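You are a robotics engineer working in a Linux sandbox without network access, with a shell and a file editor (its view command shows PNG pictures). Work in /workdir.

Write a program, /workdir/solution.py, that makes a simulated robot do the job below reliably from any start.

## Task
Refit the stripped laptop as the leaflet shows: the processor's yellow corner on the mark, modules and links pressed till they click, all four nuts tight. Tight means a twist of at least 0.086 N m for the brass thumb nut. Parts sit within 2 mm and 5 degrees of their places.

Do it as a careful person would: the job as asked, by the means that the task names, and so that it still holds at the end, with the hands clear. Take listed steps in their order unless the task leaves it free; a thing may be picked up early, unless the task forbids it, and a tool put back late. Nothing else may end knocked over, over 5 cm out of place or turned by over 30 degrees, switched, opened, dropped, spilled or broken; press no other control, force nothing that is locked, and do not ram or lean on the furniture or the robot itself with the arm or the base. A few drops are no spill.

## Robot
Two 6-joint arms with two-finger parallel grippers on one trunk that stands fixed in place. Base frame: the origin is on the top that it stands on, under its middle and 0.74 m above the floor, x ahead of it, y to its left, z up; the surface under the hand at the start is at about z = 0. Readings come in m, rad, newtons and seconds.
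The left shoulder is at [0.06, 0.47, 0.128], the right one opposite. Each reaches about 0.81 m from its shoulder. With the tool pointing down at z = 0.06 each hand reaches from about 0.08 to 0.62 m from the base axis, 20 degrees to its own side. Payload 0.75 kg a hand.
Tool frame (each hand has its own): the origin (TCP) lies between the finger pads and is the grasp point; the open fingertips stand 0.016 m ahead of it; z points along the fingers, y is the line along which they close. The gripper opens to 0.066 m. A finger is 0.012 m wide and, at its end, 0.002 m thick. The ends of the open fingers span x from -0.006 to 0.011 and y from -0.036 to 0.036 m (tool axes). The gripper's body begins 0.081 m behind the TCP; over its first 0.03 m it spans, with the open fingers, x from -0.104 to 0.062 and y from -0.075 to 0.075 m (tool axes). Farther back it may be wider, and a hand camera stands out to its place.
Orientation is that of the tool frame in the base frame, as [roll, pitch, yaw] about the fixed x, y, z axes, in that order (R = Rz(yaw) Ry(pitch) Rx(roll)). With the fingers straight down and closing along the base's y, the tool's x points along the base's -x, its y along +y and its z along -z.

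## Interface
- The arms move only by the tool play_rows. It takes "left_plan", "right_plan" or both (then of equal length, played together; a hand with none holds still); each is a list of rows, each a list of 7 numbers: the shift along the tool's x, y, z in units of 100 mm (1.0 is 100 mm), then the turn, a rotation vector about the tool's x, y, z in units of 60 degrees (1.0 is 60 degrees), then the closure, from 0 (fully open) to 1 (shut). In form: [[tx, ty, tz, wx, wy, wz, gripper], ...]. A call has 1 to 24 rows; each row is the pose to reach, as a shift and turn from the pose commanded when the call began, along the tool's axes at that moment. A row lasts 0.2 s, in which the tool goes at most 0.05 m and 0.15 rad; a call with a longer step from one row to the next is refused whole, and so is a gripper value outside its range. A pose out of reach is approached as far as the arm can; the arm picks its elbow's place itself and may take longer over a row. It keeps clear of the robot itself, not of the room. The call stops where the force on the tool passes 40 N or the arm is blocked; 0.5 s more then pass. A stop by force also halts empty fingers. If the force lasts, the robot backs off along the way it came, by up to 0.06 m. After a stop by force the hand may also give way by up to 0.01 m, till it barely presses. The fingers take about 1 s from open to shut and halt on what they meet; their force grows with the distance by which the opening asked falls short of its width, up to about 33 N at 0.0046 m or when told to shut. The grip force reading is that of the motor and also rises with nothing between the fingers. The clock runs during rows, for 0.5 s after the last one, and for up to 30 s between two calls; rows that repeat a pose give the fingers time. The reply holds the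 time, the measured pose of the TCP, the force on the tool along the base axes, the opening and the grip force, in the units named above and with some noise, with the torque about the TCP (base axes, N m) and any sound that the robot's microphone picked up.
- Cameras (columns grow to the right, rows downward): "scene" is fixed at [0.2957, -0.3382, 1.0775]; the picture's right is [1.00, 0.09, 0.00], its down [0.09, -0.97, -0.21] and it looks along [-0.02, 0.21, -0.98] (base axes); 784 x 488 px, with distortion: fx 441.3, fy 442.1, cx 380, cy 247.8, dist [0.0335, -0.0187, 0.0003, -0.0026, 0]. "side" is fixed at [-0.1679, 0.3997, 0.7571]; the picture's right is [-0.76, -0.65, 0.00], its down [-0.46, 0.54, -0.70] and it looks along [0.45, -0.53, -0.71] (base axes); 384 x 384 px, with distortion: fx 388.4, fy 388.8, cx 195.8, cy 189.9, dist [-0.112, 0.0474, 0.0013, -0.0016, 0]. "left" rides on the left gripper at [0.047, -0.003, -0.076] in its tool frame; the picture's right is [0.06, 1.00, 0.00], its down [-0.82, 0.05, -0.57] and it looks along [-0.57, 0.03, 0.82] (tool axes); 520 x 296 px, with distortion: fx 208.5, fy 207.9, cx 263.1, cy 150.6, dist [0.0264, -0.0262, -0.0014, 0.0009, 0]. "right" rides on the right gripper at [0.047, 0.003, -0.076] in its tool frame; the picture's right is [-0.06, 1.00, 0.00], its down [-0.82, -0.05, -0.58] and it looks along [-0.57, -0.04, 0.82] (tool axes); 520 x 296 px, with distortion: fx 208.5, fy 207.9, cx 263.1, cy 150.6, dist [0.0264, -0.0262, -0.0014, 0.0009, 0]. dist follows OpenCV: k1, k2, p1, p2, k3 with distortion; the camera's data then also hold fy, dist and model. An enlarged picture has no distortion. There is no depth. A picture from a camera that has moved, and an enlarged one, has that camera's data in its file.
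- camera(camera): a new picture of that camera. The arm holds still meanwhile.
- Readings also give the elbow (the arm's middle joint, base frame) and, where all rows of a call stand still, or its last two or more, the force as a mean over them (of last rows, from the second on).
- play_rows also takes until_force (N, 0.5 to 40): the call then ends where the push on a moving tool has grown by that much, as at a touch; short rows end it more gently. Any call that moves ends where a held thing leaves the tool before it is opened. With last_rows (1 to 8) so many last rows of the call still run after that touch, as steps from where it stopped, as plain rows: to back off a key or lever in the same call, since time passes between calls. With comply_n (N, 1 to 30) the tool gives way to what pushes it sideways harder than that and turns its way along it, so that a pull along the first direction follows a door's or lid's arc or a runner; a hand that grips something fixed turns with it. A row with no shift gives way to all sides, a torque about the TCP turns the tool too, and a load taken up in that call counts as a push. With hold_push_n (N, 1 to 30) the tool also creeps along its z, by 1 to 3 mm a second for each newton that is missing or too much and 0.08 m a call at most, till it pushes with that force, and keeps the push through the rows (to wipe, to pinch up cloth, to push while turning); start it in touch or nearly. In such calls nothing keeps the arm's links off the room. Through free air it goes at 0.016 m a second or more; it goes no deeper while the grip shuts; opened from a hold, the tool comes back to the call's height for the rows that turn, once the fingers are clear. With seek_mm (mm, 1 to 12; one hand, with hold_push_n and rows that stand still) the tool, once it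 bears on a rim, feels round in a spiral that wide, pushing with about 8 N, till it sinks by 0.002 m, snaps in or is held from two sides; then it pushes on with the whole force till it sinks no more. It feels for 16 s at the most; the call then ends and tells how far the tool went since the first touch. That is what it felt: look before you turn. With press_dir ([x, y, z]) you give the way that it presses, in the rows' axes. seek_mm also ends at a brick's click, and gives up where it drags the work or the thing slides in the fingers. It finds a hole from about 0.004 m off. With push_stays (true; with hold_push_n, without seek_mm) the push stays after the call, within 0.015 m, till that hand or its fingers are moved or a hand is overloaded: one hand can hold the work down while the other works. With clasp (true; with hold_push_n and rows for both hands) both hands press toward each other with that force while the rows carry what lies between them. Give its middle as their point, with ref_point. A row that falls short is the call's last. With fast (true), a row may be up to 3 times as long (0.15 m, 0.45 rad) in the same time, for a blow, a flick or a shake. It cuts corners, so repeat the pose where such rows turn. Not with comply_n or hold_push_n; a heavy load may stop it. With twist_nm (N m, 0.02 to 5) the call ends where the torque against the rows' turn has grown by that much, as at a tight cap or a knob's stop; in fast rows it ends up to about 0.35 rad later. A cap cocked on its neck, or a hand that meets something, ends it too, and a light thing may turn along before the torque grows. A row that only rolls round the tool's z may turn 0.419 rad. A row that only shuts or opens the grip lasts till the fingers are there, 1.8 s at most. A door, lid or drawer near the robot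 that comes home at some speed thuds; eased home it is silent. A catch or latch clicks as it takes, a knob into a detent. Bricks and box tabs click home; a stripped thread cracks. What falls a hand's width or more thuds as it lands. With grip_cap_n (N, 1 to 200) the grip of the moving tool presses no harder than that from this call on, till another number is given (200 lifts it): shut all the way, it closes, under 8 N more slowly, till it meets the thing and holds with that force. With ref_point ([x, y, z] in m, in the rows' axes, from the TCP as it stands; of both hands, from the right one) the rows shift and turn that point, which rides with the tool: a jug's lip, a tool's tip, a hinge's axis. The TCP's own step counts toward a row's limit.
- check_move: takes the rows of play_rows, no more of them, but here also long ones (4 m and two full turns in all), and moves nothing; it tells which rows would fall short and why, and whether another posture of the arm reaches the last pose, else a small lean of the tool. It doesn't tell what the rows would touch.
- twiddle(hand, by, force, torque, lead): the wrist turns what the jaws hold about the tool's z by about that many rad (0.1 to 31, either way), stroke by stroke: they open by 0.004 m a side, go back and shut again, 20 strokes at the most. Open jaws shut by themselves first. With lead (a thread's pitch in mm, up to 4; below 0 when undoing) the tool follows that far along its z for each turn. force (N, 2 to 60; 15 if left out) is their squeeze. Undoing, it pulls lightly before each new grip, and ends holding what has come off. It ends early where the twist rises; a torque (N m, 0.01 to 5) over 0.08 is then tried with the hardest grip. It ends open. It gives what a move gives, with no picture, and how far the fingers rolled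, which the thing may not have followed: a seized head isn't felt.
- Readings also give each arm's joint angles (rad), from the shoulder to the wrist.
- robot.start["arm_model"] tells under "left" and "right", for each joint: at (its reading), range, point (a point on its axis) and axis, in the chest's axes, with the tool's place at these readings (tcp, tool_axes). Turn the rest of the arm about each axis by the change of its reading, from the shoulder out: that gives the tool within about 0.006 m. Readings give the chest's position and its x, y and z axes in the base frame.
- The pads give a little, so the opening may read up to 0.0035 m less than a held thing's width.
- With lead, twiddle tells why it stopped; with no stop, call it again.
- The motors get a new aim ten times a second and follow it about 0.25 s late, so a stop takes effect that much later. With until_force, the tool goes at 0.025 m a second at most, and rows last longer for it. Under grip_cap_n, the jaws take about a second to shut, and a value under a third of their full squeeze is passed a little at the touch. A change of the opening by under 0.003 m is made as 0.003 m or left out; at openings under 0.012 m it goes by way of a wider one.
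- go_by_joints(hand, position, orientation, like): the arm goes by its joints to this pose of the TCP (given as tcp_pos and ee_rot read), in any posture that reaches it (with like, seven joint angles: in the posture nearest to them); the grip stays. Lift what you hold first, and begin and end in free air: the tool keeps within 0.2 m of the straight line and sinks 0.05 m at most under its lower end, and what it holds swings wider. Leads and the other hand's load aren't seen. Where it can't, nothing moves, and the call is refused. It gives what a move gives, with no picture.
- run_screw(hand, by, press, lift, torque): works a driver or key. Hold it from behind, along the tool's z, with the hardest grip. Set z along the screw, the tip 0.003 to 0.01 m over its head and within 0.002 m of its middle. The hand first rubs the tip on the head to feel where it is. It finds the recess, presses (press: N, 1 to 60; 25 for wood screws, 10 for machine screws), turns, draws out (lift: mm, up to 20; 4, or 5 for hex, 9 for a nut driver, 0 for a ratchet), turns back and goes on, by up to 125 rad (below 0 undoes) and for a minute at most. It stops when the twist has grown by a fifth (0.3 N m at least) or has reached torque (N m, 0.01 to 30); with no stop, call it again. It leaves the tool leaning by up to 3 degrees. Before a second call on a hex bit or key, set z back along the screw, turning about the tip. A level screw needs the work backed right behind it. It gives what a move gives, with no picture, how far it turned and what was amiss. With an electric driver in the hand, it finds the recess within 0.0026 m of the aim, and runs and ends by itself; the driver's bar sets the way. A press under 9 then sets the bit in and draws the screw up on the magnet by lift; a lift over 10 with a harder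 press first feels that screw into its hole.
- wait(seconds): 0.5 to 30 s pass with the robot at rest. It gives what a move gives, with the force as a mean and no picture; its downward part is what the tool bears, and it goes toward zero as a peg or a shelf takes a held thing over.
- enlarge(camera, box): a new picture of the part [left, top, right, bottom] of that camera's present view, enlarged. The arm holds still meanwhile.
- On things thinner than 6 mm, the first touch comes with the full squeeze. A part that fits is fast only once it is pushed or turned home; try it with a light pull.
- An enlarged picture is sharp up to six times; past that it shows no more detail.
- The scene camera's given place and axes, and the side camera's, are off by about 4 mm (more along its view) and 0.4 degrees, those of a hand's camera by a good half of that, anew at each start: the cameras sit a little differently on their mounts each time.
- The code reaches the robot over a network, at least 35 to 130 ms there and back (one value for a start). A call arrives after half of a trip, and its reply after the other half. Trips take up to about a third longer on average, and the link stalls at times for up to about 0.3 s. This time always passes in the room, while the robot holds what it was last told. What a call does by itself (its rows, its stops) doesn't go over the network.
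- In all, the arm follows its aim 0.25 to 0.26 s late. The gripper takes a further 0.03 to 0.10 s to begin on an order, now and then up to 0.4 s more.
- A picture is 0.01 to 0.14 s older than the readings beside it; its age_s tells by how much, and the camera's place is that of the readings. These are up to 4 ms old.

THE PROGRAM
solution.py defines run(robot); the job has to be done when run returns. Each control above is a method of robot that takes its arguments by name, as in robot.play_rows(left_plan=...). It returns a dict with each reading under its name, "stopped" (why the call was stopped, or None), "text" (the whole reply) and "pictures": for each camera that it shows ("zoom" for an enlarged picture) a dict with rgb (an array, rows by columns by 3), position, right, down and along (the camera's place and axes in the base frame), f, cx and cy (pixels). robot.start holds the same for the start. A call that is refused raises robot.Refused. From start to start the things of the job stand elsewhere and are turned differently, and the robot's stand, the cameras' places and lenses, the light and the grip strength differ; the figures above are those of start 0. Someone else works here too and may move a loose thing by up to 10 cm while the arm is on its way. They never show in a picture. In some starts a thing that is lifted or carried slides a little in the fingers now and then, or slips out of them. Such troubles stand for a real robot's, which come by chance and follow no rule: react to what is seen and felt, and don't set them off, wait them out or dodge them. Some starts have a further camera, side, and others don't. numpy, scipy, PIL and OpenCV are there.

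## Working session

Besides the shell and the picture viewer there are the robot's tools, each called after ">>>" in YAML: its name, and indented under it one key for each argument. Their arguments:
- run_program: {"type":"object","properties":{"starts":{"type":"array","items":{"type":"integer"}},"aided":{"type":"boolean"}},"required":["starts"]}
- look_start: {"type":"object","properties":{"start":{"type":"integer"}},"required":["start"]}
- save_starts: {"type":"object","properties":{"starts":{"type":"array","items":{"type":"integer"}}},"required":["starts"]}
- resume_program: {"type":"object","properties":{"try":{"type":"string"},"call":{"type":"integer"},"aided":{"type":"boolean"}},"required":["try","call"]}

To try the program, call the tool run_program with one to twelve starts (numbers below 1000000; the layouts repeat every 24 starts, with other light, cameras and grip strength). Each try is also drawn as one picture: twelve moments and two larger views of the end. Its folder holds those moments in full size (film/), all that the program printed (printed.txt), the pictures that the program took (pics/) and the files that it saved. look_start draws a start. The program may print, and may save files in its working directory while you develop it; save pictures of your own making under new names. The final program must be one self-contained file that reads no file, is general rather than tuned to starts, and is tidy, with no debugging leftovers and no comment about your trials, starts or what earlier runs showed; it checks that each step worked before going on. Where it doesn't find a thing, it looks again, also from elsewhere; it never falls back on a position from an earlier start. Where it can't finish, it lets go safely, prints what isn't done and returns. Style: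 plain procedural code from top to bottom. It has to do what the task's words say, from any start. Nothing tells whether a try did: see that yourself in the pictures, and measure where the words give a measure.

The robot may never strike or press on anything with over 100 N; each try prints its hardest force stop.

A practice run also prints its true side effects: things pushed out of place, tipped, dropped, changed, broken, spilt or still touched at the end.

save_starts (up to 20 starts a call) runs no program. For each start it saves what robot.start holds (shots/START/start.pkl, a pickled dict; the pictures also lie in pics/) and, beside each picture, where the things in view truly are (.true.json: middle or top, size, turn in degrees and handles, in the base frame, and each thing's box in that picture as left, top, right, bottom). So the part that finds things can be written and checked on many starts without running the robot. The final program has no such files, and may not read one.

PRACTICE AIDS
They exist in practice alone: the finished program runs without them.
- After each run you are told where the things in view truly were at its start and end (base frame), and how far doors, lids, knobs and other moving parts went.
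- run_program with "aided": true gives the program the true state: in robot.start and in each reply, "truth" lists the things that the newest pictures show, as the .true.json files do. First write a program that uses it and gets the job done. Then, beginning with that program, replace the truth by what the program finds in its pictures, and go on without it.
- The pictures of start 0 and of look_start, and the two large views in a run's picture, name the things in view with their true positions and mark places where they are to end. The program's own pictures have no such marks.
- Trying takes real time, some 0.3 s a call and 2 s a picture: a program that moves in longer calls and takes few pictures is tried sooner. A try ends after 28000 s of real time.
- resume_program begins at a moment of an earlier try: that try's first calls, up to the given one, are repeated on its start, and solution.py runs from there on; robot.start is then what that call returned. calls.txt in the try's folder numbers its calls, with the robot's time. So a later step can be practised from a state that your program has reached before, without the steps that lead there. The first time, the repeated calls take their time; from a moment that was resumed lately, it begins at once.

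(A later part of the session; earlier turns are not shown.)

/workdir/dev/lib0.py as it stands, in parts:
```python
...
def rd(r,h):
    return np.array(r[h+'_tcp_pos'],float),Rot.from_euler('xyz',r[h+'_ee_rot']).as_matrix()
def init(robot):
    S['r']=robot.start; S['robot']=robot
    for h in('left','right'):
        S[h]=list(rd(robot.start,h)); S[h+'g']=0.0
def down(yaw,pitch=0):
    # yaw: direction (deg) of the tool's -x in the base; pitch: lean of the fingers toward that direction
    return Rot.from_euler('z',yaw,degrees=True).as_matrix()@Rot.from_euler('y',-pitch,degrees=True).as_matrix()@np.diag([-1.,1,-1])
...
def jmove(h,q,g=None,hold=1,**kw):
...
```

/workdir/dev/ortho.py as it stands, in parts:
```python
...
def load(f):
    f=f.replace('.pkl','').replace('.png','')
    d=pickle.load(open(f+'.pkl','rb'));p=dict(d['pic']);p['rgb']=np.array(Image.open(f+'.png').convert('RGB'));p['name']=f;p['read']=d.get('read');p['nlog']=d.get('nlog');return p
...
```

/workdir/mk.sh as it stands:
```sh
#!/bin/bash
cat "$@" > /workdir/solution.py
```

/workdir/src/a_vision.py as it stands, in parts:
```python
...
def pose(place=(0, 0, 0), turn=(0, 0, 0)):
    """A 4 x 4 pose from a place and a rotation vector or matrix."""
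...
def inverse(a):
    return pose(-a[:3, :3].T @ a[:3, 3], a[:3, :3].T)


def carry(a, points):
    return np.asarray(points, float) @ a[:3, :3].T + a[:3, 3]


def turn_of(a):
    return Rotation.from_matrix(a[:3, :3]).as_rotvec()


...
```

View /tmp/a.png

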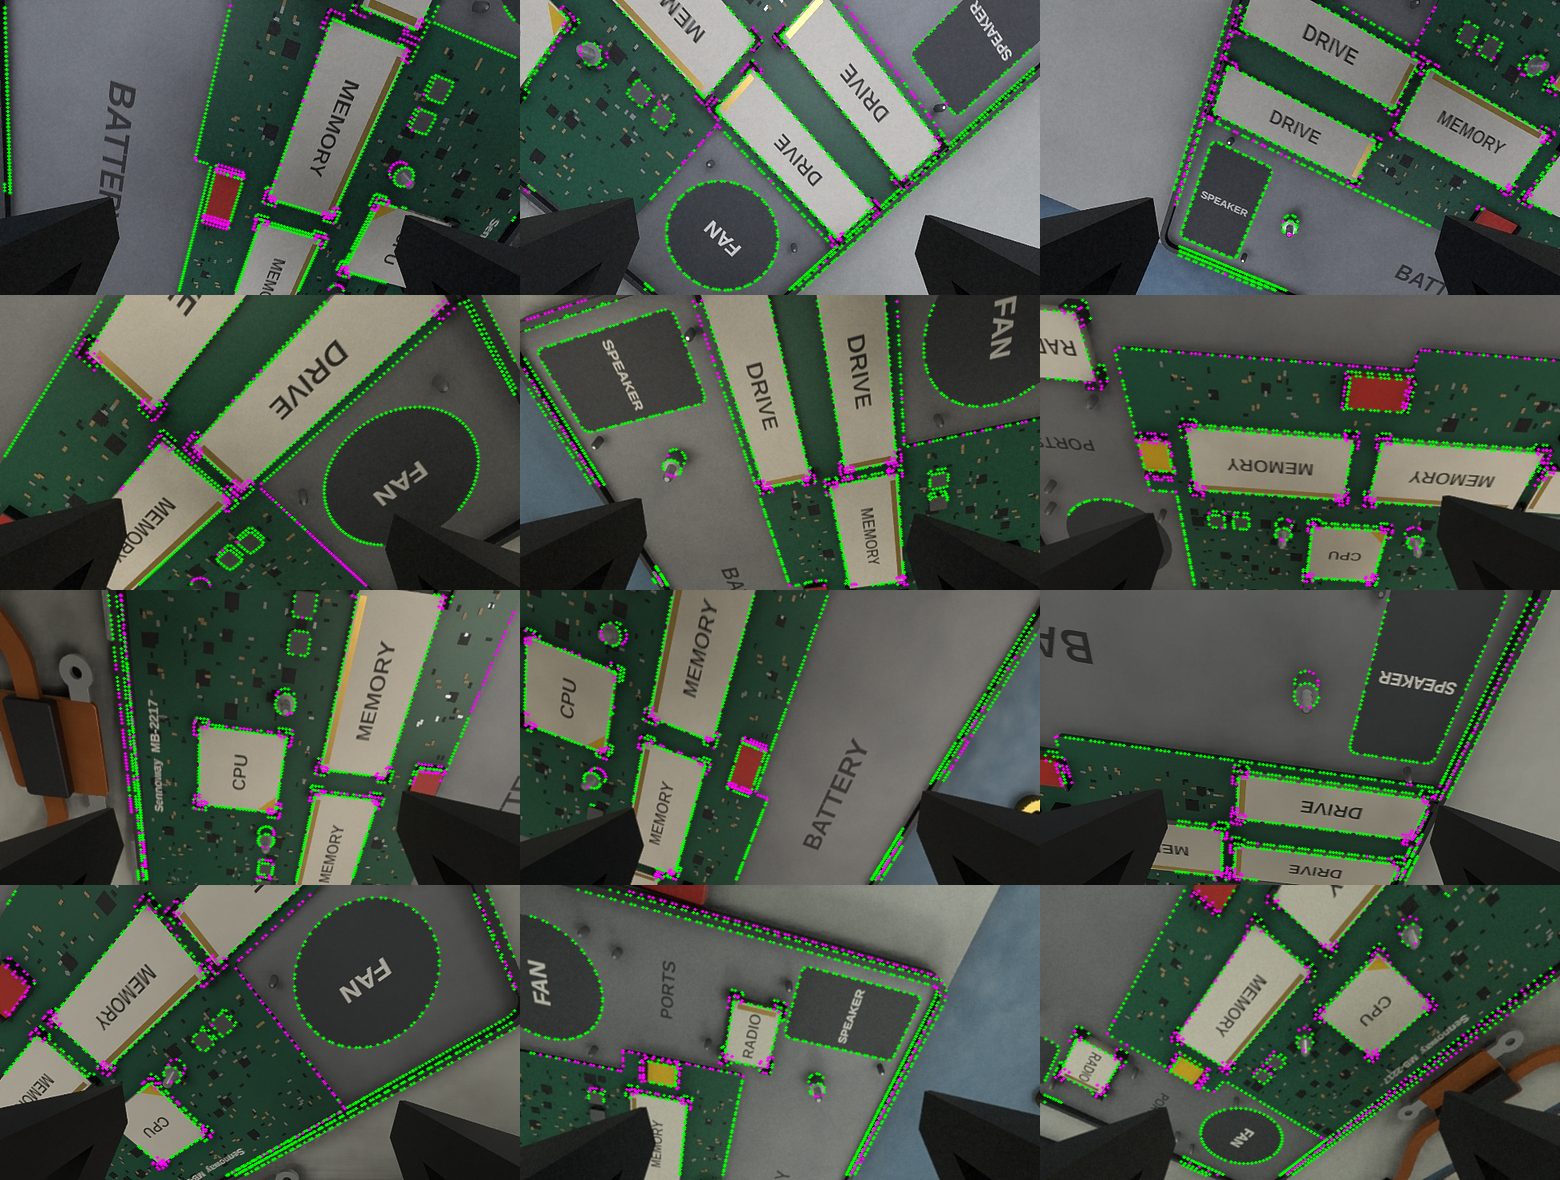

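```bash
cd /workdir/dev && cat > arm.py <<'EOF'
from t8 import *
from scipy.optimize import least_squares
SH={'left':np.array([0.06,0.47,0.1281]),'right':np.array([0.06,-0.47,0.1281])}
L1=np.hypot(0.0595,0.3);A0=np.arctan2(0.0595,0.3)
def Rz(a): return pose(turn=[0,0,a])
def Ry(a): return pose(turn=[0,a,0])
def frames(h,q):
    a=pose(SH[h])@Rz(q[0]);b=a@Ry(q[1]);c=b@pose([.0595,0,.3])@Ry(q[2]);d=c@pose([0,0,.3])@Rz(q[3]);e=d@Ry(q[4]);f=e@Rz(q[5])@pose([0,0,.1998])
    return a,b,c,d,e,f
def fk(h,q): return frames(h,q)[-1]
def ik(h,T):
    p,R=T[:3,3],T[:3,:3]
    W=p-0.1998*R[:,2]-SH[h];q1=np.arctan2(W[1],W[0]);r=np.hypot(W[0],W[1])
    c=(W@W-L1**2-0.09)/(0.6*L1)
    if abs(c)>1: return None
    g=np.arccos(c);q3=g+A0;q2=np.arctan2(r,W[2])-np.arctan2(0.3*np.sin(g),L1+0.3*c)-A0
    M=(Rz(q1)@Ry(q2+q3))[:3,:3].T@R
    return np.array([q1,q2,q3,np.arctan2(M[1,2],M[0,2]),np.arccos(M[2,2]),np.arctan2(M[2,1],-M[2,0])])
AX=[2,1,1,2,1,2]
def gravity(h,q):
    F=frames(h,q)
    # rough ViperX masses
    M=[(1,F[1],[.02,0,.2],.79),(2,F[2],[0,0,.1],.32),(3,F[3],[0,0,-.05],.41),(4,F[4],[0,0,.04],.115),(5,F[5],[0.015,0,-.1],.6)]
    t=np.zeros(6)
    for j in range(6):
        for k,f,c,mm in M:
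            if k>=j: t[j]+=np.cross(carry(f,c)-(F[j][:3,3]),[0,0,-9.81*mm])@F[j][:3,AX[j]]
    return t
if __name__=='__main__':
  out=pickle.load(open('wrist2.pkl','rb'))
  for st in(2,8,0):
    for h in('left','right'):
        O=[o for o in out if o['st']==st and o['h']==h]
        for o in O:
            o['q']=ik(h,o['read']@inverse(o['C']));o['g']=gravity(h,o['q']);o['dir']=np.sign(o['log'][2]-o['log'][1])
            o['W']=np.linalg.cholesky(np.linalg.inv(np.linalg.inv(o['info'])*.2+np.diag([1e-4]*3+[3e-4]*3)**2)).T
        def res(x,raw=False):
            r=[]
            for o in O:
                dq=x[:6]+x[12:18]*o['g']+x[18:24]*o['dir']+x[24:30]*np.tanh(o['g']/.03)
                C=fk(h,o['q']+dq)@pose(x[6:9],x[9:12])@o['C'];L=pose(x[30:33],x[33:36])@o['L']
                if raw: 
                    Tt=o['true']@inverse(o['C']);Tm=inverse(pose(x[30:33],x[33:36]))@C@inverse(o['C']);r.append(np.r_[(Tt[:3,3]-Tm[:3,3])*1e3,np.degrees(turn_of(Tt@inverse(Tm)))])
                else: r.append(o['W']@gap(inverse(o['true'])@o['L'],inverse(C)@L))
            return np.array(r) if raw else np.r_[np.concatenate(r),x/sig]
        print(st,h,len(O))
        for name,on in(('off',[0,0,0,0]),('comp',[1,0,0,0]),('dir',[1,1,0,0]),('play',[1,0,1,0]),('all',[1,1,1,0]),('base',[1,1,1,1])):
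            sig=np.r_[[.04]*6,[.003]*3,[.005]*3,[.02*on[0]+1e-7]*6,[.01*on[1]+1e-7]*6,[.01*on[2]+1e-7]*6,[.003*on[3]+1e-7]*6]
            r=least_squares(lambda y:res(y*sig),np.zeros(36));x=r.x*sig;R=res(x,True)
            np.set_printoptions(precision=2,suppress=True,linewidth=200)
            print('  ',name,round(r.cost*2/len(O)/6,2),np.sqrt((R**2).mean(0)))
            if name=='all': print('     off',x[:6]*1e3,'mount',x[6:12]*1e3,'\n     comp',x[12:18]*1e3,'dir',x[18:24]*1e3,'play',x[24:30]*1e3)
EOF
time python3 arm.py
```

```text
2 left 18
   off 4.0 [0.34 0.37 0.29 0.14 0.13 0.04]
   comp 3.5 [0.34 0.32 0.27 0.13 0.15 0.04]
   dir 3.34 [0.34 0.32 0.26 0.13 0.15 0.04]
   play 3.37 [0.34 0.3  0.27 0.12 0.15 0.03]
   all 3.18 [0.34 0.3  0.26 0.12 0.15 0.03]
     off [ -6.2    6.77  -3.74  19.52 -14.41  44.72] mount [-2.03  0.39  2.42 -2.56  0.47  0.7 ] 
     comp [ 0.   -0.39  2.27 -9.25 -6.54  0.68] dir [-0.18  0.12  0.16 -0.03  0.09 -0.31] play [-0.    0.42 -0.23  0.45  0.49  5.57]
   base 1.19 [0.19 0.14 0.15 0.06 0.09 0.02]
2 right 1
   off 1.29 [0.01 0.01 0.   0.   0.   0.  ]
   comp 1.17 [0.01 0.01 0.   0.   0.   0.  ]
   dir 1.11 [0.01 0.01 0.   0.   0.   0.  ]
   play 1.12 [0.01 0.01 0.   0.   0.   0.  ]
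   all 1.07 [0.01 0.01 0.   0.   0.   0.  ]
     off [ -6.86  -1.55  11.16  48.   -55.78  46.74] mount [-0.1  -1.49  1.83 -1.11  1.4   0.73] 
     comp [ 0.   -2.93  9.05 -0.67  2.3   0.28] dir [-0.43 -0.1  -0.7  -3.   -3.49  2.92] play [ 0.   -0.1   0.7  -2.86  3.49  1.93]
   base 0.96 [0.   0.01 0.   0.   0.   0.  ]
8 left 16
   off 9.62 [0.56 0.68 0.43 0.14 0.19 0.05]
   comp 6.63 [0.49 0.66 0.17 0.13 0.17 0.06]
   dir 4.87 [0.44 0.55 0.16 0.13 0.17 0.05]
   play 6.49 [0.49 0.66 0.17 0.14 0.16 0.06]
   all 4.7 [0.44 0.54 0.16 0.13 0.16 0.05]
     off [ 15.76  22.37  -3.58 -18.16  29.87  28.94] mount [ 1.66  0.45 -4.26  1.84 -1.58  0.45] 
     comp [  0.    -1.38  -3.45 -11.46  29.41   0.88] dir [-0.34 -0.05 -0.11  0.36  1.08  0.17] play [-0.    1.4  -0.23  0.64 -1.02  7.37]
   base 1.44 [0.4  0.16 0.14 0.05 0.15 0.05]
8 right 16
   off 22.03 [1.45 0.66 0.59 0.19 0.31 0.05]
   comp 14.4 [1.39 0.47 0.24 0.13 0.32 0.06]
   dir 11.94 [1.3  0.48 0.23 0.14 0.32 0.06]
   play 14.29 [1.38 0.47 0.24 0.14 0.33 0.05]
   all 11.78 [1.28 0.47 0.23 0.14 0.32 0.06]
     off [ 26.19  26.03  -8.28 -71.62  -7.38 -34.3 ] mount [-1.57  0.7  -0.44  1.77 -3.72 -0.54] 
     comp [  0.    -1.71  -0.81 -26.03 -15.3   -0.45] dir [-0.8   0.14  0.25 -0.17 -0.03 -0.42] play [-0.    1.62 -0.51  0.71 -0.24 -3.81]
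   base 4.2 [0.83 0.38 0.25 0.11 0.26 0.04]
0 left 14
   off 4.0 [0.27 0.32 0.39 0.11 0.08 0.04]
   comp 3.29 [0.27 0.26 0.37 0.09 0.08 0.04]
   dir 2.85 [0.25 0.26 0.35 0.09 0.08 0.03]
   play 3.22 [0.27 0.26 0.37 0.09 0.08 0.04]
   all 2.83 [0.25 0.27 0.35 0.09 0.08 0.03]
     off [ 17.51 -12.5    1.13 -43.37  -0.77 -27.61] mount [ 0.99  0.54  0.02  5.65  0.15 -0.43] 
     comp [ 0.    0.6   1.12  7.75  6.55 -0.16] dir [ 0.1  -0.1  -0.13 -0.35 -0.18 -0.34] play [-0.   -0.79  0.08 -0.19  0.26 -0.92]
   base 0.97 [0.18 0.15 0.12 0.04 0.04 0.02]
0 right 15
   off 5.69 [0.5  0.44 0.34 0.14 0.21 0.05]
   comp 4.14 [0.44 0.47 0.33 0.16 0.18 0.06]
   dir 3.88 [0.44 0.47 0.33 0.16 0.18 0.05]
   play 4.09 [0.44 0.46 0.32 0.17 0.18 0.05]
   all 3.86 [0.44 0.47 0.33 0.16 0.18 0.05]
     off [-3.38 -2.83  3.38 17.58 -0.83 -2.11] mount [ 1.82 -1.    0.07  0.51 -0.44 -0.03] 
     comp [ 0.    0.52 -1.36  6.86  5.32 -0.13] dir [ 0.37 -0.01 -0.2   0.49  0.08 -0.05] play [ 0.   -0.17  0.21  0.25 -0.19 -1.13]
   base 1.58 [0.4  0.18 0.22 0.08 0.15 0.04]
real	1m11.596s
user	1m11.662s
sys	0m0.108s
```

```bash
cd /workdir/dev && cat > t11.py <<'EOF'
from arm import *
np.set_printoptions(precision=2,suppress=True,linewidth=200)
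for st in(2,8,0):
    log=pickle.load(open(f'/workdir/runs/008_start{st}/log.pkl','rb'))
    for h in('left','right'):
        L=[l for l in log if l[0]==h and l[3] is not None and abs(l[3]-l[2]).max()<0.06]
        E=np.array([l[3]-l[2] for l in L]);D=np.array([l[2]-l[1] for l in L]);G=np.array([gravity(h,l[2]) for l in L])
        print(st,h,len(L))
        for j in range(6):
            k=abs(D[:,j])>0.05;s=np.sign(D[k,j]);A=np.c_[np.ones(k.sum()),G[k,j],s,s*abs(G[k,j])]
            x=np.linalg.solve(A.T@A+np.diag([1e-3,1e-2,1e-3,1e-2]),A.T@E[k,j]);print('  j',j+1,k.sum(),'c,g,dir,dir*g',x*1e3,'rms',round(np.std(A@x-E[k,j])*1e3,2),'g range',G[k,j].min().round(2),G[k,j].max().round(2))
        if st==2 and h=='left':
            for e,d,g in zip(E,D,G): print(e*1e3,d,g[1:5])
EOF
python3 t11.py
```

```text
2 left 26
  j 1 24 c,g,dir,dir*g [-0.07  0.    0.39  0.  ] rms 4.12 g range 0.0 0.0
  j 2 22 c,g,dir,dir*g [-4.25  2.63  2.87 -2.16] rms 3.63 g range 3.09 8.54
  j 3 24 c,g,dir,dir*g [ 43.25 -14.18  43.34 -14.13] rms 8.78 g range 3.14 3.49
  j 4 22 c,g,dir,dir*g [  6.13 -12.8   -2.25  -6.01] rms 2.99 g range -0.26 0.24
  j 5 24 c,g,dir,dir*g [ 6.25 -4.83 -3.31  0.27] rms 5.54 g range -0.28 0.08
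  j 6 26 c,g,dir,dir*g [-1.27  0.   -3.07 -0.  ] rms 3.29 g range -0.0 0.0
[  9.09   8.46  28.1  -12.23 -11.72  -1.04] [ 1.38 -0.09 -0.08 -0.    0.15  0.68] [ 3.87  3.25 -0.01 -0.09]
[ -2.32  14.47 -15.3   -1.15   8.61  -3.97] [-1.38 -0.15  0.33 -0.   -0.18 -0.68] [ 3.09  3.35  0.05 -0.07]
[-2.23  1.49 -2.38  6.04 15.16 -7.19] [-0.46  0.81 -0.69  0.25 -0.19  2.44] [ 7.56  3.48 -0.24  0.06]
[ 0.94 -0.27 -0.8  10.88  3.42  3.52] [-0.06  0.04 -0.07 -0.25  0.07 -1.7 ] [ 7.61  3.35 -0.01 -0.07]
[ 0.15 23.11 -1.87  8.42  2.76  0.24] [-0.11 -0.09  0.27  0.17 -0.12 -1.9 ] [ 7.24  3.34 -0.02 -0.  ]
[-3.1   3.16 -5.57  4.5   6.44 -3.2 ] [ 0.1   0.36 -0.63  0.11  0.31  3.1 ] [ 8.54  3.35 -0.26 -0.06]
[ -1.9   35.62 -20.51  11.32  17.61   2.54] [ 0.   -0.2   0.36 -0.43 -0.48 -0.79] [8.01 3.49 0.05 0.08]
[-2.11 24.35  0.27 10.34 -3.35  0.55] [-0.18 -0.19  0.09  0.37  0.25 -1.71] [ 7.19  3.45 -0.06  0.03]
[-4.69 24.12 -8.59  9.55  2.79 -4.26] [ 0.17 -0.18  0.25 -0.11  0.03  2.71] [ 6.27  3.41 -0.16 -0.01]
[-3.72  2.76 -6.06 10.63  8.31  1.71] [ 0.11  0.3  -0.37 -0.13  0.08 -2.72] [ 7.63  3.39  0.09 -0.04]
[ 0.91  1.9  -9.59  7.61  8.67 -2.81] [-0.28  0.03  0.09  0.27 -0.01  2.31] [ 7.66  3.29 -0.23 -0.11]
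[ -2.24  25.1  -14.94   7.45  12.97   0.9 ] [ 0.48 -0.26  0.28 -0.5  -0.15 -2.73] [6.6  3.41 0.24 0.01]
[ 2.81  3.28 -7.46  0.79  6.31 -6.79] [-0.21  0.33 -0.4   0.39  0.32  2.16] [ 7.82  3.19 -0.13 -0.22]
[ -1.48  34.85 -17.83   7.01  14.64   6.88] [ 0.06 -0.17  0.12 -0.29 -0.15 -1.9 ] [ 7.32  3.38  0.18 -0.04]
[ 2.07  1.78 -4.19  5.13  6.41 -8.97] [-0.12  0.13 -0.07  0.12  0.22  1.28] [ 7.62  3.14  0.02 -0.28]
[-1.66 22.79 -6.68  9.37  7.75 -6.48] [ 0.13 -0.2   0.37  0.01 -0.6   0.2 ] [ 6.93  3.3  -0.   -0.01]
[ 0.24 22.39 -0.    4.79  4.65 -2.21] [ 0.3  -0.04 -0.02 -0.25  0.2   1.55] [ 6.78  3.36  0.08 -0.01]
[-1.21 -0.01 -2.32  4.47  6.82  4.35] [-0.32  0.25 -0.56  0.31  0.39 -1.23] [ 7.74  3.25 -0.07 -0.14]
[  2.42   5.17 -12.18   2.82   8.03   5.76] [-0.    0.12 -0.1   0.07  0.18 -0.06] [ 8.03  3.14 -0.1  -0.26]
[-3.29 20.35 -6.05  9.24  4.24 -8.2 ] [ 0.06 -0.43  0.69 -0.16 -0.54  1.45] [ 6.47  3.4  -0.06  0.02]
[-2.27 23.33 -0.26  4.48  5.5  -2.81] [-0.14 -0.05 -0.04  0.1   0.08 -0.23] [ 6.23  3.42 -0.13  0.  ]
[ 0.29 -6.53 -2.66  5.02  5.93 -0.38] [ 0.29  0.09  0.1  -0.33 -0.26 -0.23] [6.61 3.33 0.07 0.02]
[-1.82  0.7   8.86  4.62  5.19  0.2 ] [-0.33 -0.01 -0.07  0.44 -0.09 -2.01] [ 6.69  3.45 -0.05  0.08]
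[ -2.15   6.06 -10.18   7.27  11.09  -5.19] [ 0.18  0.36 -0.51 -0.32  0.27  1.52] [8.2  3.44 0.03 0.02]
[ 2.35  4.76 -3.67 -5.24  0.13  5.66] [ 0.35 -0.98  0.91  0.15  0.2  -1.5 ] [ 3.09  3.35  0.05 -0.07]
[ 14.61   3.65  11.02 -17.32  -4.42   4.28] [ 1.38  0.15 -0.33 -0.    0.18  0.68] [ 3.87  3.25 -0.01 -0.09]
2 right 0Traceback (most recent call last):
  File "/workdir/dev/t11.py", line 10, in <module>
    k=abs(D[:,j])>0.05;s=np.sign(D[k,j]);A=np.c_[np.ones(k.sum()),G[k,j],s,s*abs(G[k,j])]
          ~^^^^^
IndexError: too many indices for array: array is 1-dimensional, but 2 were indexed
```

```bash
cd /workdir && cat > dev/e2.py <<'EOF'
def run(robot):
    init(robot);out=[]
    def rec(tag,h,q,r):
        out.append((tag,h,r['time'],q.copy(),ik(h,*rd(r,h)),np.array(r[h+'_force']),np.array(r[h+'_moment'])))
    jmove('right',ik('right',np.array([0.3,-0.35,0.25]),down(0)))
    h='left'
    for p in([0.33,0.10,0.09],[0.36,0.0,0.09]):
        q=ik(h,np.array(p),down(-60))
        rec('move',h,q,jmove(h,q))
        for t in(0.5,1,2,4,8): rec('wait',h,q,robot.wait(seconds=t))
        for step,n in((-.003,14),(.003,22),(-.003,16),(0.01,3),(-0.01,4)):
            for i in range(n):
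                q=q+step*np.array([1,1,-1,1,1,1]);rec('step',h,q,jmove(h,q,hold=0))
            rec('wait',h,q,robot.wait(seconds=2))
    pickle.dump(out,open('out.pkl','wb'))
EOF
./mk.sh dev/lib0.py dev/e2.py
```

```text
(no output)
```

>>> run_program:
  starts: [14]
  aided: true

```text
start 14: the program ran to its end; ended at 167 s after 141 calls; force stops 0; side effects: none; picture: runs/010_start14/film.png
truly, at the start (base frame, m): blower fan middle [0.352, 0.205, 0.014], turned -77.0 degrees; blue marked speaker middle [0.22, 0.239, 0.014], turned -63.0 degrees; blower fan middle [0.398, -0.259, 0.014], turned 100.0 degrees; red marked speaker middle [0.236, -0.256, 0.014], turned 9.0 degrees; processor middle [0.381, -0.356, 0.017], turned -90.0 degrees; copper heat sink middle [0.464, -0.041, 0.017], turned -90.0 degrees; purple port board middle [0.306, -0.355, 0.02], turned -90.0 degrees; flat battery middle [0.474, 0.259, 0.015], turned -90.0 degrees; memory module middle [0.393, 0.289, 0.018], turned -90.0 degrees; solid state drive middle [0.473, -0.281, 0.019], turned -90.0 degrees; memory module middle [0.331, 0.289, 0.018], turned -90.0 degrees; solid state drive middle [0.473, -0.396, 0.019], turned -90.0 degrees; radio card middle [0.269, 0.289, 0.018], turned -90.0 degrees; yellow link middle [0.54, -0.415, 0.004], turned 18.0 degrees; red link middle [0.239, -0.453, 0.012], turned -34.0 degrees; brass thumb nut middle [0.159, 0.063, 0.005], turned -5.0 degrees
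truly, at the end (base frame, m): blower fan middle [0.352, 0.205, 0.014], turned -77.0 degrees; blue marked speaker middle [0.22, 0.239, 0.014], turned -63.0 degrees; blower fan middle [0.398, -0.259, 0.014], turned 100.0 degrees; red marked speaker middle [0.236, -0.256, 0.014], turned 9.0 degrees; processor middle [0.381, -0.356, 0.017], turned -90.0 degrees; copper heat sink middle [0.464, -0.041, 0.017], turned -90.0 degrees; purple port board middle [0.306, -0.355, 0.02], turned -90.0 degrees; flat battery middle [0.474, 0.259, 0.015], turned -90.0 degrees; memory module middle [0.393, 0.289, 0.018], turned -90.0 degrees; solid state drive middle [0.473, -0.281, 0.019], turned -90.0 degrees; memory module middle [0.331, 0.289, 0.018], turned -90.0 degrees; solid state drive middle [0.473, -0.396, 0.019], turned -90.0 degrees; radio card middle [0.269, 0.289, 0.018], turned -90.0 degrees; yellow link middle [0.54, -0.415, 0.004], turned 18.0 degrees; red link middle [0.239, -0.453, 0.012], turned -34.0 degrees; brass thumb nut middle [0.159, 0.063, 0.005], turned -5.0 degrees
```

```bash
cd /workdir && cat > dev/plot.py <<'EOF'
import numpy as np,cv2
def plot(series,W=500,H=300,title='',equal=False):
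    im=np.full((H,W,3),255,'u1');X=np.concatenate([s[0] for s in series]);Y=np.concatenate([s[1] for s in series])
    x0,x1,y0,y1=X.min(),X.max(),Y.min(),Y.max();x1+=1e-9;y1+=1e-9
    f=lambda x,y:(int(45+(x-x0)/(x1-x0)*(W-55)),int(H-20-(y-y0)/(y1-y0)*(H-40)))
    for t in np.linspace(0,1,6):
        y=y0+t*(y1-y0);cv2.line(im,f(x0,y),f(x1,y),(225,225,225));cv2.putText(im,f'{y:.1f}',(0,f(x0,y)[1]),0,.35,(0,0,0))
        x=x0+t*(x1-x0);cv2.line(im,f(x,y0),f(x,y1),(225,225,225));cv2.putText(im,f'{x:.1f}',(f(x,y0)[0]-12,H-5),0,.35,(0,0,0))
    C=[(0,0,220),(220,0,0),(0,150,0),(0,140,220),(160,0,160),(0,0,0)]
    for k,s in enumerate(series):
        P=[f(a,b) for a,b in zip(s[0],s[1])]
        if len(s)<3: cv2.polylines(im,[np.array(P)],False,C[k%6],1,cv2.LINE_AA)
        for p in P: cv2.circle(im,p,2,C[k%6],-1)
    cv2.putText(im,title,(50,12),0,.45,(0,0,0));return im
def sheet(ims,n,f='/tmp/a.png'):
    while len(ims)%n: ims.append(ims[0]*0)
    cv2.imwrite(f,np.vstack([np.hstack(ims[i:i+n]) for i in range(0,len(ims),n)]))
EOF
cd dev && python3 - <<'EOF'
import pickle,numpy as np
from plot import *
np.set_printoptions(precision=1,suppress=True,linewidth=200)
o=pickle.load(open('../runs/010_start14/out.pkl','rb'))
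for k,l in enumerate(o):
    if l[0]!='step' or o[min(k+1,len(o)-1)][0]=='wait': print(l[0],l[2],(l[4]-l[3])*1e3,l[5],l[6]*10)
n=len(o)//2;ims=[]
for j in range(6):
    ims.append(plot([(np.array([(l[3][j]-O[0][3][j])*1e3 for l in O]),np.array([(l[4][j]-O[0][3][j])*1e3 for l in O])) for O in(o[:n],o[n:])],title=f'j{j+1}',H=400))
sheet(ims,3)
EOF
```

```text
move 4.0 [-10.   -0.  -12.9   7.1  14.3 -17.6] [ 0.8 -0.4  1.6] [0.8 1.  0.4]
wait 5.1 [ -9.4   1.5 -11.8   7.2  12.7 -17.1] [-0.4  1.2  1.2] [1.  0.8 0.2]
wait 6.8 [ -9.6   1.7 -10.8   7.2  11.4 -17.3] [-0.4  1.1  0.8] [0.7 0.8 0.1]
wait 9.3 [-10.5   3.6 -12.4   8.5  14.1 -16.6] [-1.2  0.3  1.4] [0.8 0.7 0. ]
wait 13.9 [-10.1   4.  -10.6   8.5  11.8 -16.1] [-1.3  0.2  1. ] [0.2 0.7 0.2]
wait 22.6 [-10.2   5.3  -9.9   9.6  10.8 -16.7] [-0.3  0.6  0.5] [0.4 0.2 0.3]
step 34.1 [ 1.5 24.3 -7.4 11.7  8.8 -1. ] [ 4.1 -6.4  1.1] [ 1.4  0.5 -0.4]
wait 36.8 [ 1.8 23.1 -5.5  9.6  8.1 -1.9] [ 3.7 -4.8 -0.1] [ 1.   0.4 -0.2]
step 54.9 [-1.5 -3.4  6.4  3.7  0.8 -3.8] [-2.8  3.7 -0.8] [-1.2 -0.1  0.2]
wait 57.5 [-1.3 -2.8  5.1  3.7  1.5 -3.6] [-1.6  3.1 -0.1] [-0.7  0.3  0.2]
step 70.7 [ 3.9 25.8 -7.1  7.4  4.6  0.7] [ 4.2 -5.3 -0.2] [ 1.4  0.4 -0.3]
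wait 73.3 [ 3.3 24.1 -5.5  7.3  3.7  2.1] [ 4.3 -3.7 -0.6] [ 0.7  0.  -0.3]
step 75.8 [-2.1 -4.7 11.3  2.2 -1.4 -5.2] [-3.3  3.  -1.5] [-1.2 -0.1  0.2]
wait 78.5 [-2.6 -3.7  9.1  4.3 -0.4 -6.3] [-3.3  3.8 -1.4] [-1.  -0.1  0.3]
step 81.7 [  4.6  27.1 -10.3   7.2   8.2   9.8] [ 2.9 -6.7 -0.2] [ 1.2  0.5 -0.1]
wait 84.4 [ 3.8 22.4 -1.5  6.8 -0.   7.3] [ 3.1 -5.2 -0.6] [0.8 0.5 0.2]
move 85.9 [ 0.8  0.1  7.8  4.  -0.1  1.2] [-3.9  7.6 -1.6] [-1.  -0.3 -0.2]
wait 87.0 [0.9 1.  6.6 4.  0.3 1.2] [-4.   6.8 -1.1] [-1.4 -0.4  0.2]
wait 88.6 [-0.   1.8  4.9  5.9  1.   0.3] [-4.   6.8 -1. ] [-0.8 -0.3  0.1]
wait 91.2 [-0.2  2.8  3.1  5.9  1.8  0.1] [-2.4  5.9 -1.1] [-0.9 -0.3  0. ]
wait 95.8 [-0.3  5.5 -2.2  5.9  4.4  0. ] [-2.1  4.3 -0.7] [-0.7 -0.2 -0.2]
wait 104.4 [-0.7  9.8 -7.6  6.1  8.5  0.7] [-0.9  0.2 -0.6] [0.  0.  0.2]
step 115.9 [  0.2  37.8 -12.6  10.4  13.    4.9] [ 4.4 -7.6  1.1] [0.5 0.2 0. ]
wait 118.5 [ -0.   36.8 -12.9  10.4  13.4   4.6] [ 3.5 -6.4 -0.5] [0.3 0.3 0.1]
step 136.7 [-3.6  1.1  5.4  3.5 -1.2 -4.8] [-3.4  5.6 -0.9] [-0.6  0.3 -0.3]
wait 139.2 [-3.3  4.3  0.2  3.6  2.9 -4.5] [-3.3  4.5 -0.9] [-0.6  0.1 -0.1]
step 153.0 [ -0.9  35.6 -11.1  15.6   8.7   0.7] [ 4.3 -7.6  0.5] [0.  0.  0.4]
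wait 155.6 [-1.1 32.  -6.8 15.6  6.   0.5] [ 3.7 -6.5 -0.1] [ 0.6 -0.2  0.1]
step 158.1 [-4.5  2.7  4.5  5.3  2.2 -4.1] [-4.4  5.8 -1.6] [-1.3 -0.2  0.3]
wait 160.7 [-3.8  4.8 -2.9  5.3  7.6 -2.4] [-4.6  6.6 -1.7] [-0.6 -0.9 -0.1]
step 164.1 [ -3.1  37.  -15.8  13.4  11.   -1. ] [ 6.1 -9.3 -0.1] [1.4 0.4 0.2]
wait 166.7 [ -3.6  33.7 -11.   11.4   6.5  -1.4] [ 5.3 -8.6 -0.3] [ 0.8  0.3 -0.1]
```

View /tmp/a.png

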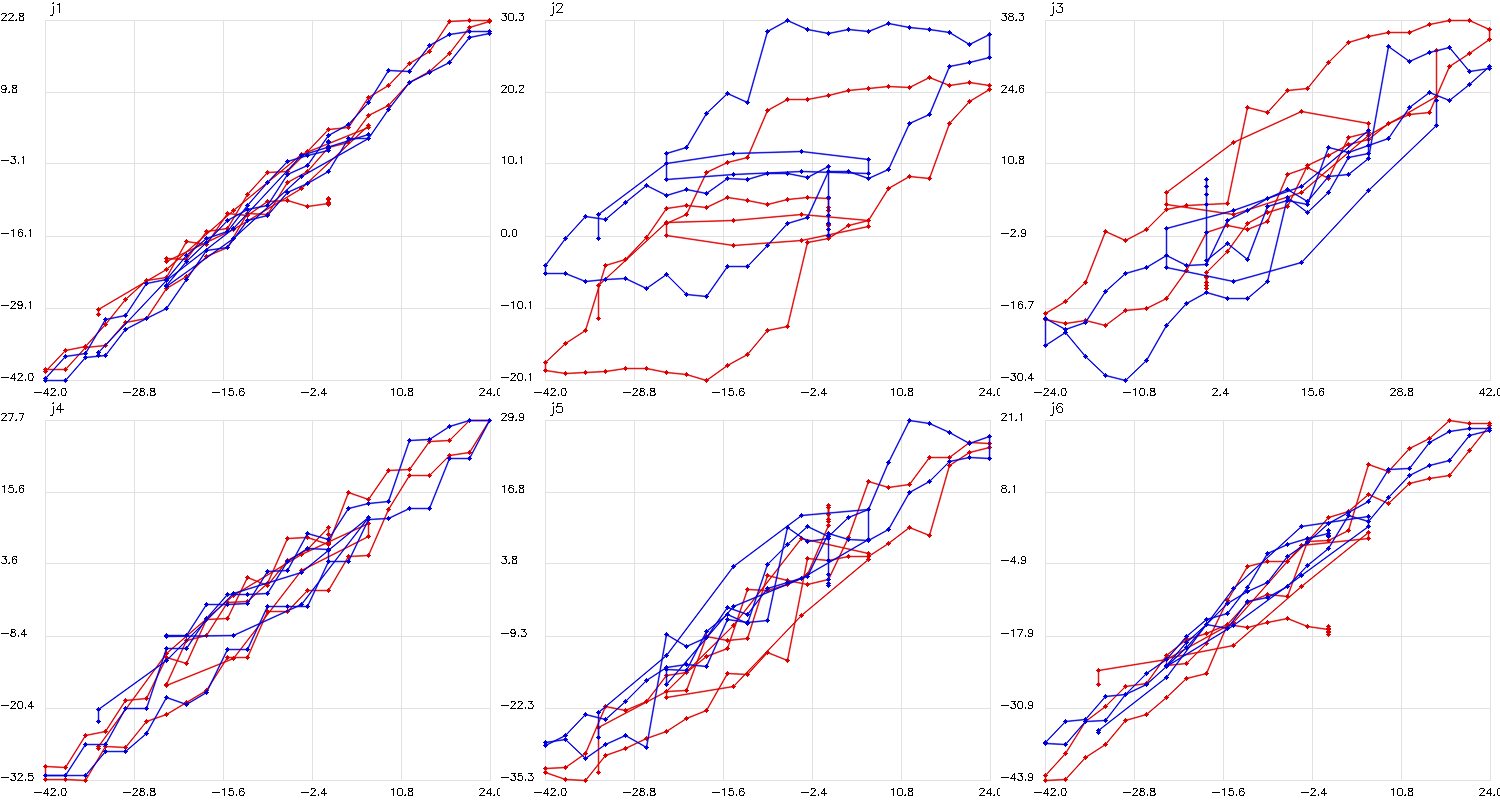

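```bash
cd /workdir/dev && python3 - <<'EOF'
import pickle,numpy as np
from plot import *
from arm import *
np.set_printoptions(precision=1,suppress=True,linewidth=200)
log=[l for l in pickle.load(open('../runs/010_start14/log.pkl','rb')) if l[0]=='left']
n=len(log)//2;ims=[]
rj=lambda r:np.array(r['left_joint angles'])[[0,1,3,4,5,6]]*[-1,1,1,-1,1,-1]
print(log[0][4]['left_joint angles'],log[0][3].round(3).tolist());print(log[0][4]['text'])
for l in log[:58]:
    r=l[4];T=fk('left',l[2]);M=pose(r['left_tcp_pos'],Rotation.from_euler('xyz',r['left_ee_rot']).as_matrix())
    print((l[2]-log[0][2])[1]*1e3//1,(rj(r)-rj(log[0][4]))*1e3,(l[3]-log[0][3])*1e3,(M[:3,3]-T[:3,3])*1e3,r['left_force'])
EOF
```

```text
[0.951, 0.401, 0.0, 1.464, -0.007, 1.276, -0.091] [-0.95, 0.402, 1.464, 0.007, 1.277, 0.089]
time: 4.0
left_tcp_pos: [0.3279, 0.0974, 0.0937]
left_ee_rot: [3.135, -0.002, 2.1]
left_force: [0.8, -0.4, 1.6]
left_moment: [0.08, 0.1, 0.04]
left_opening: 0.066
left_finger_force: 0.0
left_joint angles: [0.951, 0.401, 0.0, 1.464, -0.007, 1.276, -0.091]
left_elbow: [0.1601, 0.3299, 0.3811]
right_tcp_pos: [0.303, -0.3482, 0.2484]
right_ee_rot: [-3.135, 0.002, -3.14]
right_force: [3.5, 1.0, 1.3]
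right_moment: [0.07, -0.06, 0.0]
right_opening: 0.066
right_finger_force: 0.1
right_joint angles: [0.469, -0.286, 0.0, 1.805, -0.007, 1.625, 0.466]
right_elbow: [0.0351, -0.4819, 0.433]
left joints allow a turn about the tool's z of: [2.967, -3.142]
chest position: [-0.0, 0.0001, 0.1281]
chest axes: [[1.0, 0.0, 0.0], [0.0, 1.0, 0.0], [0.0, 0.0, 1.0]]
0.0 [0. 0. 0. 0. 0. 0.] [0. 0. 0. 0. 0. 0.] [-2.1 -2.6  3.7] [0.8, -0.4, 1.6]
-4.0 [  0.   7.   6.  -2. -11.   2.] [ -0.7   5.4   7.1  -1.  -12.4   1.5] [-0.7 -2.1 -1.3] [2.5, -2.0, 0.4]
-7.0 [  0.   7.  11.  -2. -12.   2.] [  0.2   5.1  12.4  -2.8 -14.3   3. ] [ 0.3 -0.1 -3.2] [2.2, -3.7, 0.3]
-10.0 [  0.   7.  13.  -5. -12.   2.] [  0.1   4.5  14.4  -7.  -15.3   2.1] [ 1.1  0.7 -4.1] [3.0, -3.1, -0.3]
-13.0 [ -2.   7.  14.  -5. -12.   2.] [ -2.4   5.   15.7  -5.8 -15.2   1.2] [ 1.8  1.5 -5.2] [2.0, -3.6, 0.8]
-16.0 [ -2.   6.  25. -12. -25.   2.] [ -2.    5.5  23.4 -12.5 -25.8   1.7] [ 2.5  2.  -8.1] [3.6, -5.4, 0.1]
-19.0 [ -7.   6.  25. -12. -25.  -2.] [ -7.6   4.1  25.3 -12.6 -27.3   0.2] [ 1.9  1.7 -8.5] [2.4, -3.3, -0.5]
-22.0 [ -7.   6.  28. -19. -28.  -2.] [ -7.    4.3  27.5 -20.1 -30.1  -0.8] [ 2.6  2.  -9.7] [3.3, -5.0, 0.4]
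-25.0 [-12.   6.  28. -19. -30.  -4.] [-13.7   3.9  28.4 -19.1 -30.8  -3.8] [  1.9   1.5 -10.4] [2.8, -4.3, -1.5]
-28.0 [-14.   2.  28. -24. -32. -11.] [-14.1  -0.2  31.5 -25.9 -35.4  -8.9] [ 2.5  1.4 -9.9] [3.4, -5.4, -0.7]
-31.0 [-18.  -3.  33. -24. -37. -11.] [-17.6  -3.2  33.2 -26.1 -37.1  -9.3] [ 2.8  1.5 -9.5] [3.4, -5.8, 0.9]
-34.0 [-21.  -3.  35. -31. -37. -14.] [-22.   -4.   33.6 -31.4 -36.3 -13. ] [ 1.9  0.9 -9.8] [3.5, -4.6, -0.7]
-37.0 [-25. -12.  42. -33. -44. -14.] [-26.  -13.2  42.3 -32.1 -44.9 -15.7] [ 1.7  1.1 -8.6] [3.0, -5.6, -0.4]
-40.0 [-25. -14.  44. -38. -44. -21.] [-26.8 -15.1  44.7 -37.4 -47.3 -21.6] [ 2.2  1.4 -8.9] [3.3, -5.8, -0.7]
-43.0 [-30. -15.  46. -38. -46. -26.] [-30.6 -17.7  47.5 -37.3 -47.5 -25.4] [ 2.1  1.9 -9. ] [4.1, -6.4, 1.1]
-40.0 [-30. -17.  49. -38. -47. -26.] [-30.1 -19.3  51.1 -39.4 -49.5 -26.2] [-0.1  1.4 -8.8] [3.4, -4.9, -0.1]
-37.0 [-26. -17.  51. -38. -47. -23.] [-26.1 -19.1  51.2 -39.5 -49.6 -22.1] [-0.3  1.5 -8.4] [1.2, -3.3, -1.2]
-34.0 [-25. -19.  51. -35. -44. -21.] [-25.8 -18.9  50.4 -34.  -45.3 -19.8] [-1.4  1.8 -7.8] [-1.5, 0.6, -2.4]
-31.0 [-21. -19.  51. -33. -44. -16.] [-21.6 -18.6  48.8 -34.  -43.9 -15.6] [-1.4  1.8 -6.9] [-0.1, 0.1, -1.0]
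-28.0 [-19. -19.  49. -30. -42. -16.] [-21.  -18.6  48.7 -29.7 -42.1 -14.5] [-2.4  1.7 -6.4] [-2.4, 0.9, -1.3]
-25.0 [-14. -19.  49. -28. -40. -12.] [-15.6 -19.1  48.1 -28.6 -40.9 -11.4] [-1.9  2.3 -5.5] [-2.2, 2.6, -1.1]
-22.0 [-12. -19.  47. -26. -37. -11.] [-13.3 -19.4  46.8 -26.5 -38.4  -7.9] [-2.5  2.2 -4.4] [-2.5, 2.6, -1.5]
-19.0 [ -9. -19.  40. -26. -33.  -7.] [ -9.8 -20.1  43.1 -24.6 -37.   -7. ] [-2.1  1.7 -2.5] [-2.0, 4.0, -0.4]
-16.0 [ -9. -17.  37. -17. -30.   0.] [ -8.1 -18.2  38.1 -19.1 -30.4   1.8] [-2.2  1.7 -1.5] [-2.9, 4.2, -0.4]
-13.0 [ -2. -15.  37. -17. -28.   5.] [ -2.1 -16.6  37.7 -19.  -30.5   5.8] [-1.6  2.2 -1.6] [-4.5, 3.5, -1.2]
-10.0 [ -2. -12.  33. -10. -26.   5.] [ -2.2 -13.2  33.6 -11.3 -26.5   7.2] [-2.   1.8 -1.5] [-2.3, 3.8, -0.8]
-7.0 [  3. -10.  33. -10. -26.   7.] [  3.4 -12.7  34.5 -11.3 -27.9   6.8] [-1.6  2.3 -1.4] [-4.0, 4.3, -1.2]
-4.0 [ 5. -1. 18. -9. -9. 15.] [ 5.5 -0.9 16.1 -7.9 -9.5 16.8] [-1.2  1.2 -1. ] [-3.9, 5.2, -1.9]
0.0 [10.  0. 16. -7. -9. 21.] [ 9.9 -0.3 15.9 -7.9 -9.8 21.2] [-1.2  1.3 -0.7] [-3.9, 3.8, -0.7]
3.0 [10.  2. 16. -2. -7. 21.] [10.7  1.5 15.7 -2.1 -9.1 22.3] [-1.8  1.3 -1. ] [-2.5, 4.6, -0.7]
6.0 [16.  4. 14. -2. -7. 22.] [15.6  2.2 15.1 -2.1 -9.1 25.2] [-1.5  1.4 -0.6] [-3.5, 4.0, -0.5]
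9.0 [17.  7. 11.  5. -5. 22.] [17.4  6.7 11.3  5.7 -6.7 23.6] [-1.1  1.4 -1.1] [-2.8, 4.3, -0.7]
12.0 [22.  9.  9. 10. -2. 26.] [21.6  8.4  9.1 11.3 -3.8 27.2] [-0.3  2.2 -0.6] [-2.6, 4.0, -1.3]
15.0 [24. 11.  9. 12. -2. 26.] [23.5  8.1 10.9 11.3 -5.4 28.2] [-1.4  1.8 -0.5] [-3.0, 3.6, -0.6]
18.0 [28. 18.  0. 14.  9. 28.] [26.8 15.8  1.1 14.8  7.4 28.6] [-1.3  2.  -0.7] [-3.4, 4.2, -0.5]
21.0 [33. 20. -1. 14.  9. 33.] [31.4 18.9 -2.5 15.1  9.7 33.2] [-1.   2.  -0.6] [-3.1, 4.2, -0.6]
24.0 [33. 21. -5. 21. 14. 36.] [32.5 20.6 -4.7 20.6 10.5 37.8] [-1.1  1.5 -0.2] [-2.8, 3.7, -0.8]
21.0 [33. 23. -7. 21. 14. 36.] [32.8 21.6 -6.7 20.6 11.5 38.1] [ 0.8  2.4 -0.6] [-2.3, 2.6, -0.2]
18.0 [33. 23. -7. 17. 10. 36.] [32.5 21.2 -6.2 17.1  8.8 38.7] [ 2.1  2.6 -1.1] [-0.6, -0.1, 0.6]
15.0 [28. 23. -7. 17. 10. 33.] [27.1 22.2 -7.1 17.   8.8 35.4] [ 1.9  2.  -1.8] [1.4, -1.0, 0.7]
12.0 [26. 23. -5. 12.  5. 33.] [25.  20.8 -4.2 12.3  3.9 33.5] [ 2.2  1.8 -2.5] [2.2, -3.1, 1.6]
9.0 [22. 23. -5. 12.  5. 29.] [21.  21.  -3.8 12.2  3.4 29.5] [ 2.3  1.7 -3.3] [1.4, -3.4, 0.8]
6.0 [19. 23. -1.  9.  5. 28.] [18.7 20.7 -2.   7.3  4.4 30.7] [ 2.   2.1 -4.2] [3.0, -3.3, 0.4]
3.0 [14. 21.  2.  9. -2. 17.] [13.4 20.4  3.3  8.5 -5.6 18.8] [ 2.1  1.5 -6.1] [3.2, -3.1, 0.1]
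0.0 [ 14.  21.   9.   0. -11.  15.] [ 13.1  19.8  10.6  -0.1 -13.4  17. ] [ 2.   1.9 -8.4] [4.7, -4.8, -0.2]
-4.0 [ 10.  21.  11.   0. -11.  15.] [  9.1  19.2  11.9   0.9 -14.2  16.7] [ 2.3  2.1 -9. ] [4.3, -4.8, -0.7]
-7.0 [  7.  21.  11.   0. -11.  12.] [  5.6  19.1  11.3   0.9 -13.5  13.2] [ 2.6  2.1 -9.3] [3.4, -2.8, -1.4]
-10.0 [  5.  18.  13.  -7. -12.  12.] [  5.2  17.6  12.8  -6.7 -12.7  13.1] [ 2.7  2.6 -9.6] [3.4, -5.0, -0.2]
-13.0 [  2.  13.  21.  -9. -21.  10.] [  1.3  11.1  21.8  -9.8 -23.9  12.2] [ 2.4  2.3 -9.7] [3.7, -5.4, -0.4]
-16.0 [ -4.  13.  21.  -9. -21.   3.] [ -4.7  10.3  23.1  -9.8 -24.5   6.2] [  1.7   1.9 -10.2] [4.0, -5.3, -0.7]
-19.0 [ -4.   9.  21. -16. -21.  -2.] [ -5.3   9.   21.  -15.4 -23.6  -1.7] [ 2.5  1.7 -9.5] [4.3, -4.6, -0.9]
-22.0 [ -9.   4.  28. -17. -32.  -5.] [-10.3   3.   28.8 -16.2 -33.5  -5.3] [ 2.2  1.3 -9.5] [3.8, -5.3, 0.3]
-25.0 [ -9.   2.  32. -23. -33.  -7.] [-10.1   1.8  29.8 -23.6 -33.7  -5.7] [ 2.7  1.7 -9.8] [4.2, -5.3, -0.2]
-15.0 [ -4.   0.  32. -19. -30.  -4.] [ -5.   -1.3  33.7 -19.2 -32.8  -2. ] [-1.   1.3 -7.7] [0.6, 0.1, -2.2]
-5.0 [  3.   0.  28.  -4. -19.   8.] [  2.4  -0.6  27.9  -4.5 -19.9   8.7] [-2.1  2.3 -4.7] [-2.5, 3.8, -1.8]
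6.0 [14.  2. 18.  2. -7. 17.] [13.8  1.3 18.2  1.2 -9.7 18.4] [-2.1  1.9 -1.1] [-3.3, 3.0, -1.5]
-5.0 [ 9.  4. 14. -2. -7. 15.] [ 8.5  3.  14.1 -1.9 -5.9 16. ] [ 1.2  3.3 -2.4] [-0.8, 1.2, -0.3]
-15.0 [  0.   4.  18.  -9. -19.   2.] [ -1.4   2.2  18.2  -8.7 -21.6   2.1] [ 3.2  1.6 -4.9] [2.8, -3.2, -0.1]
```

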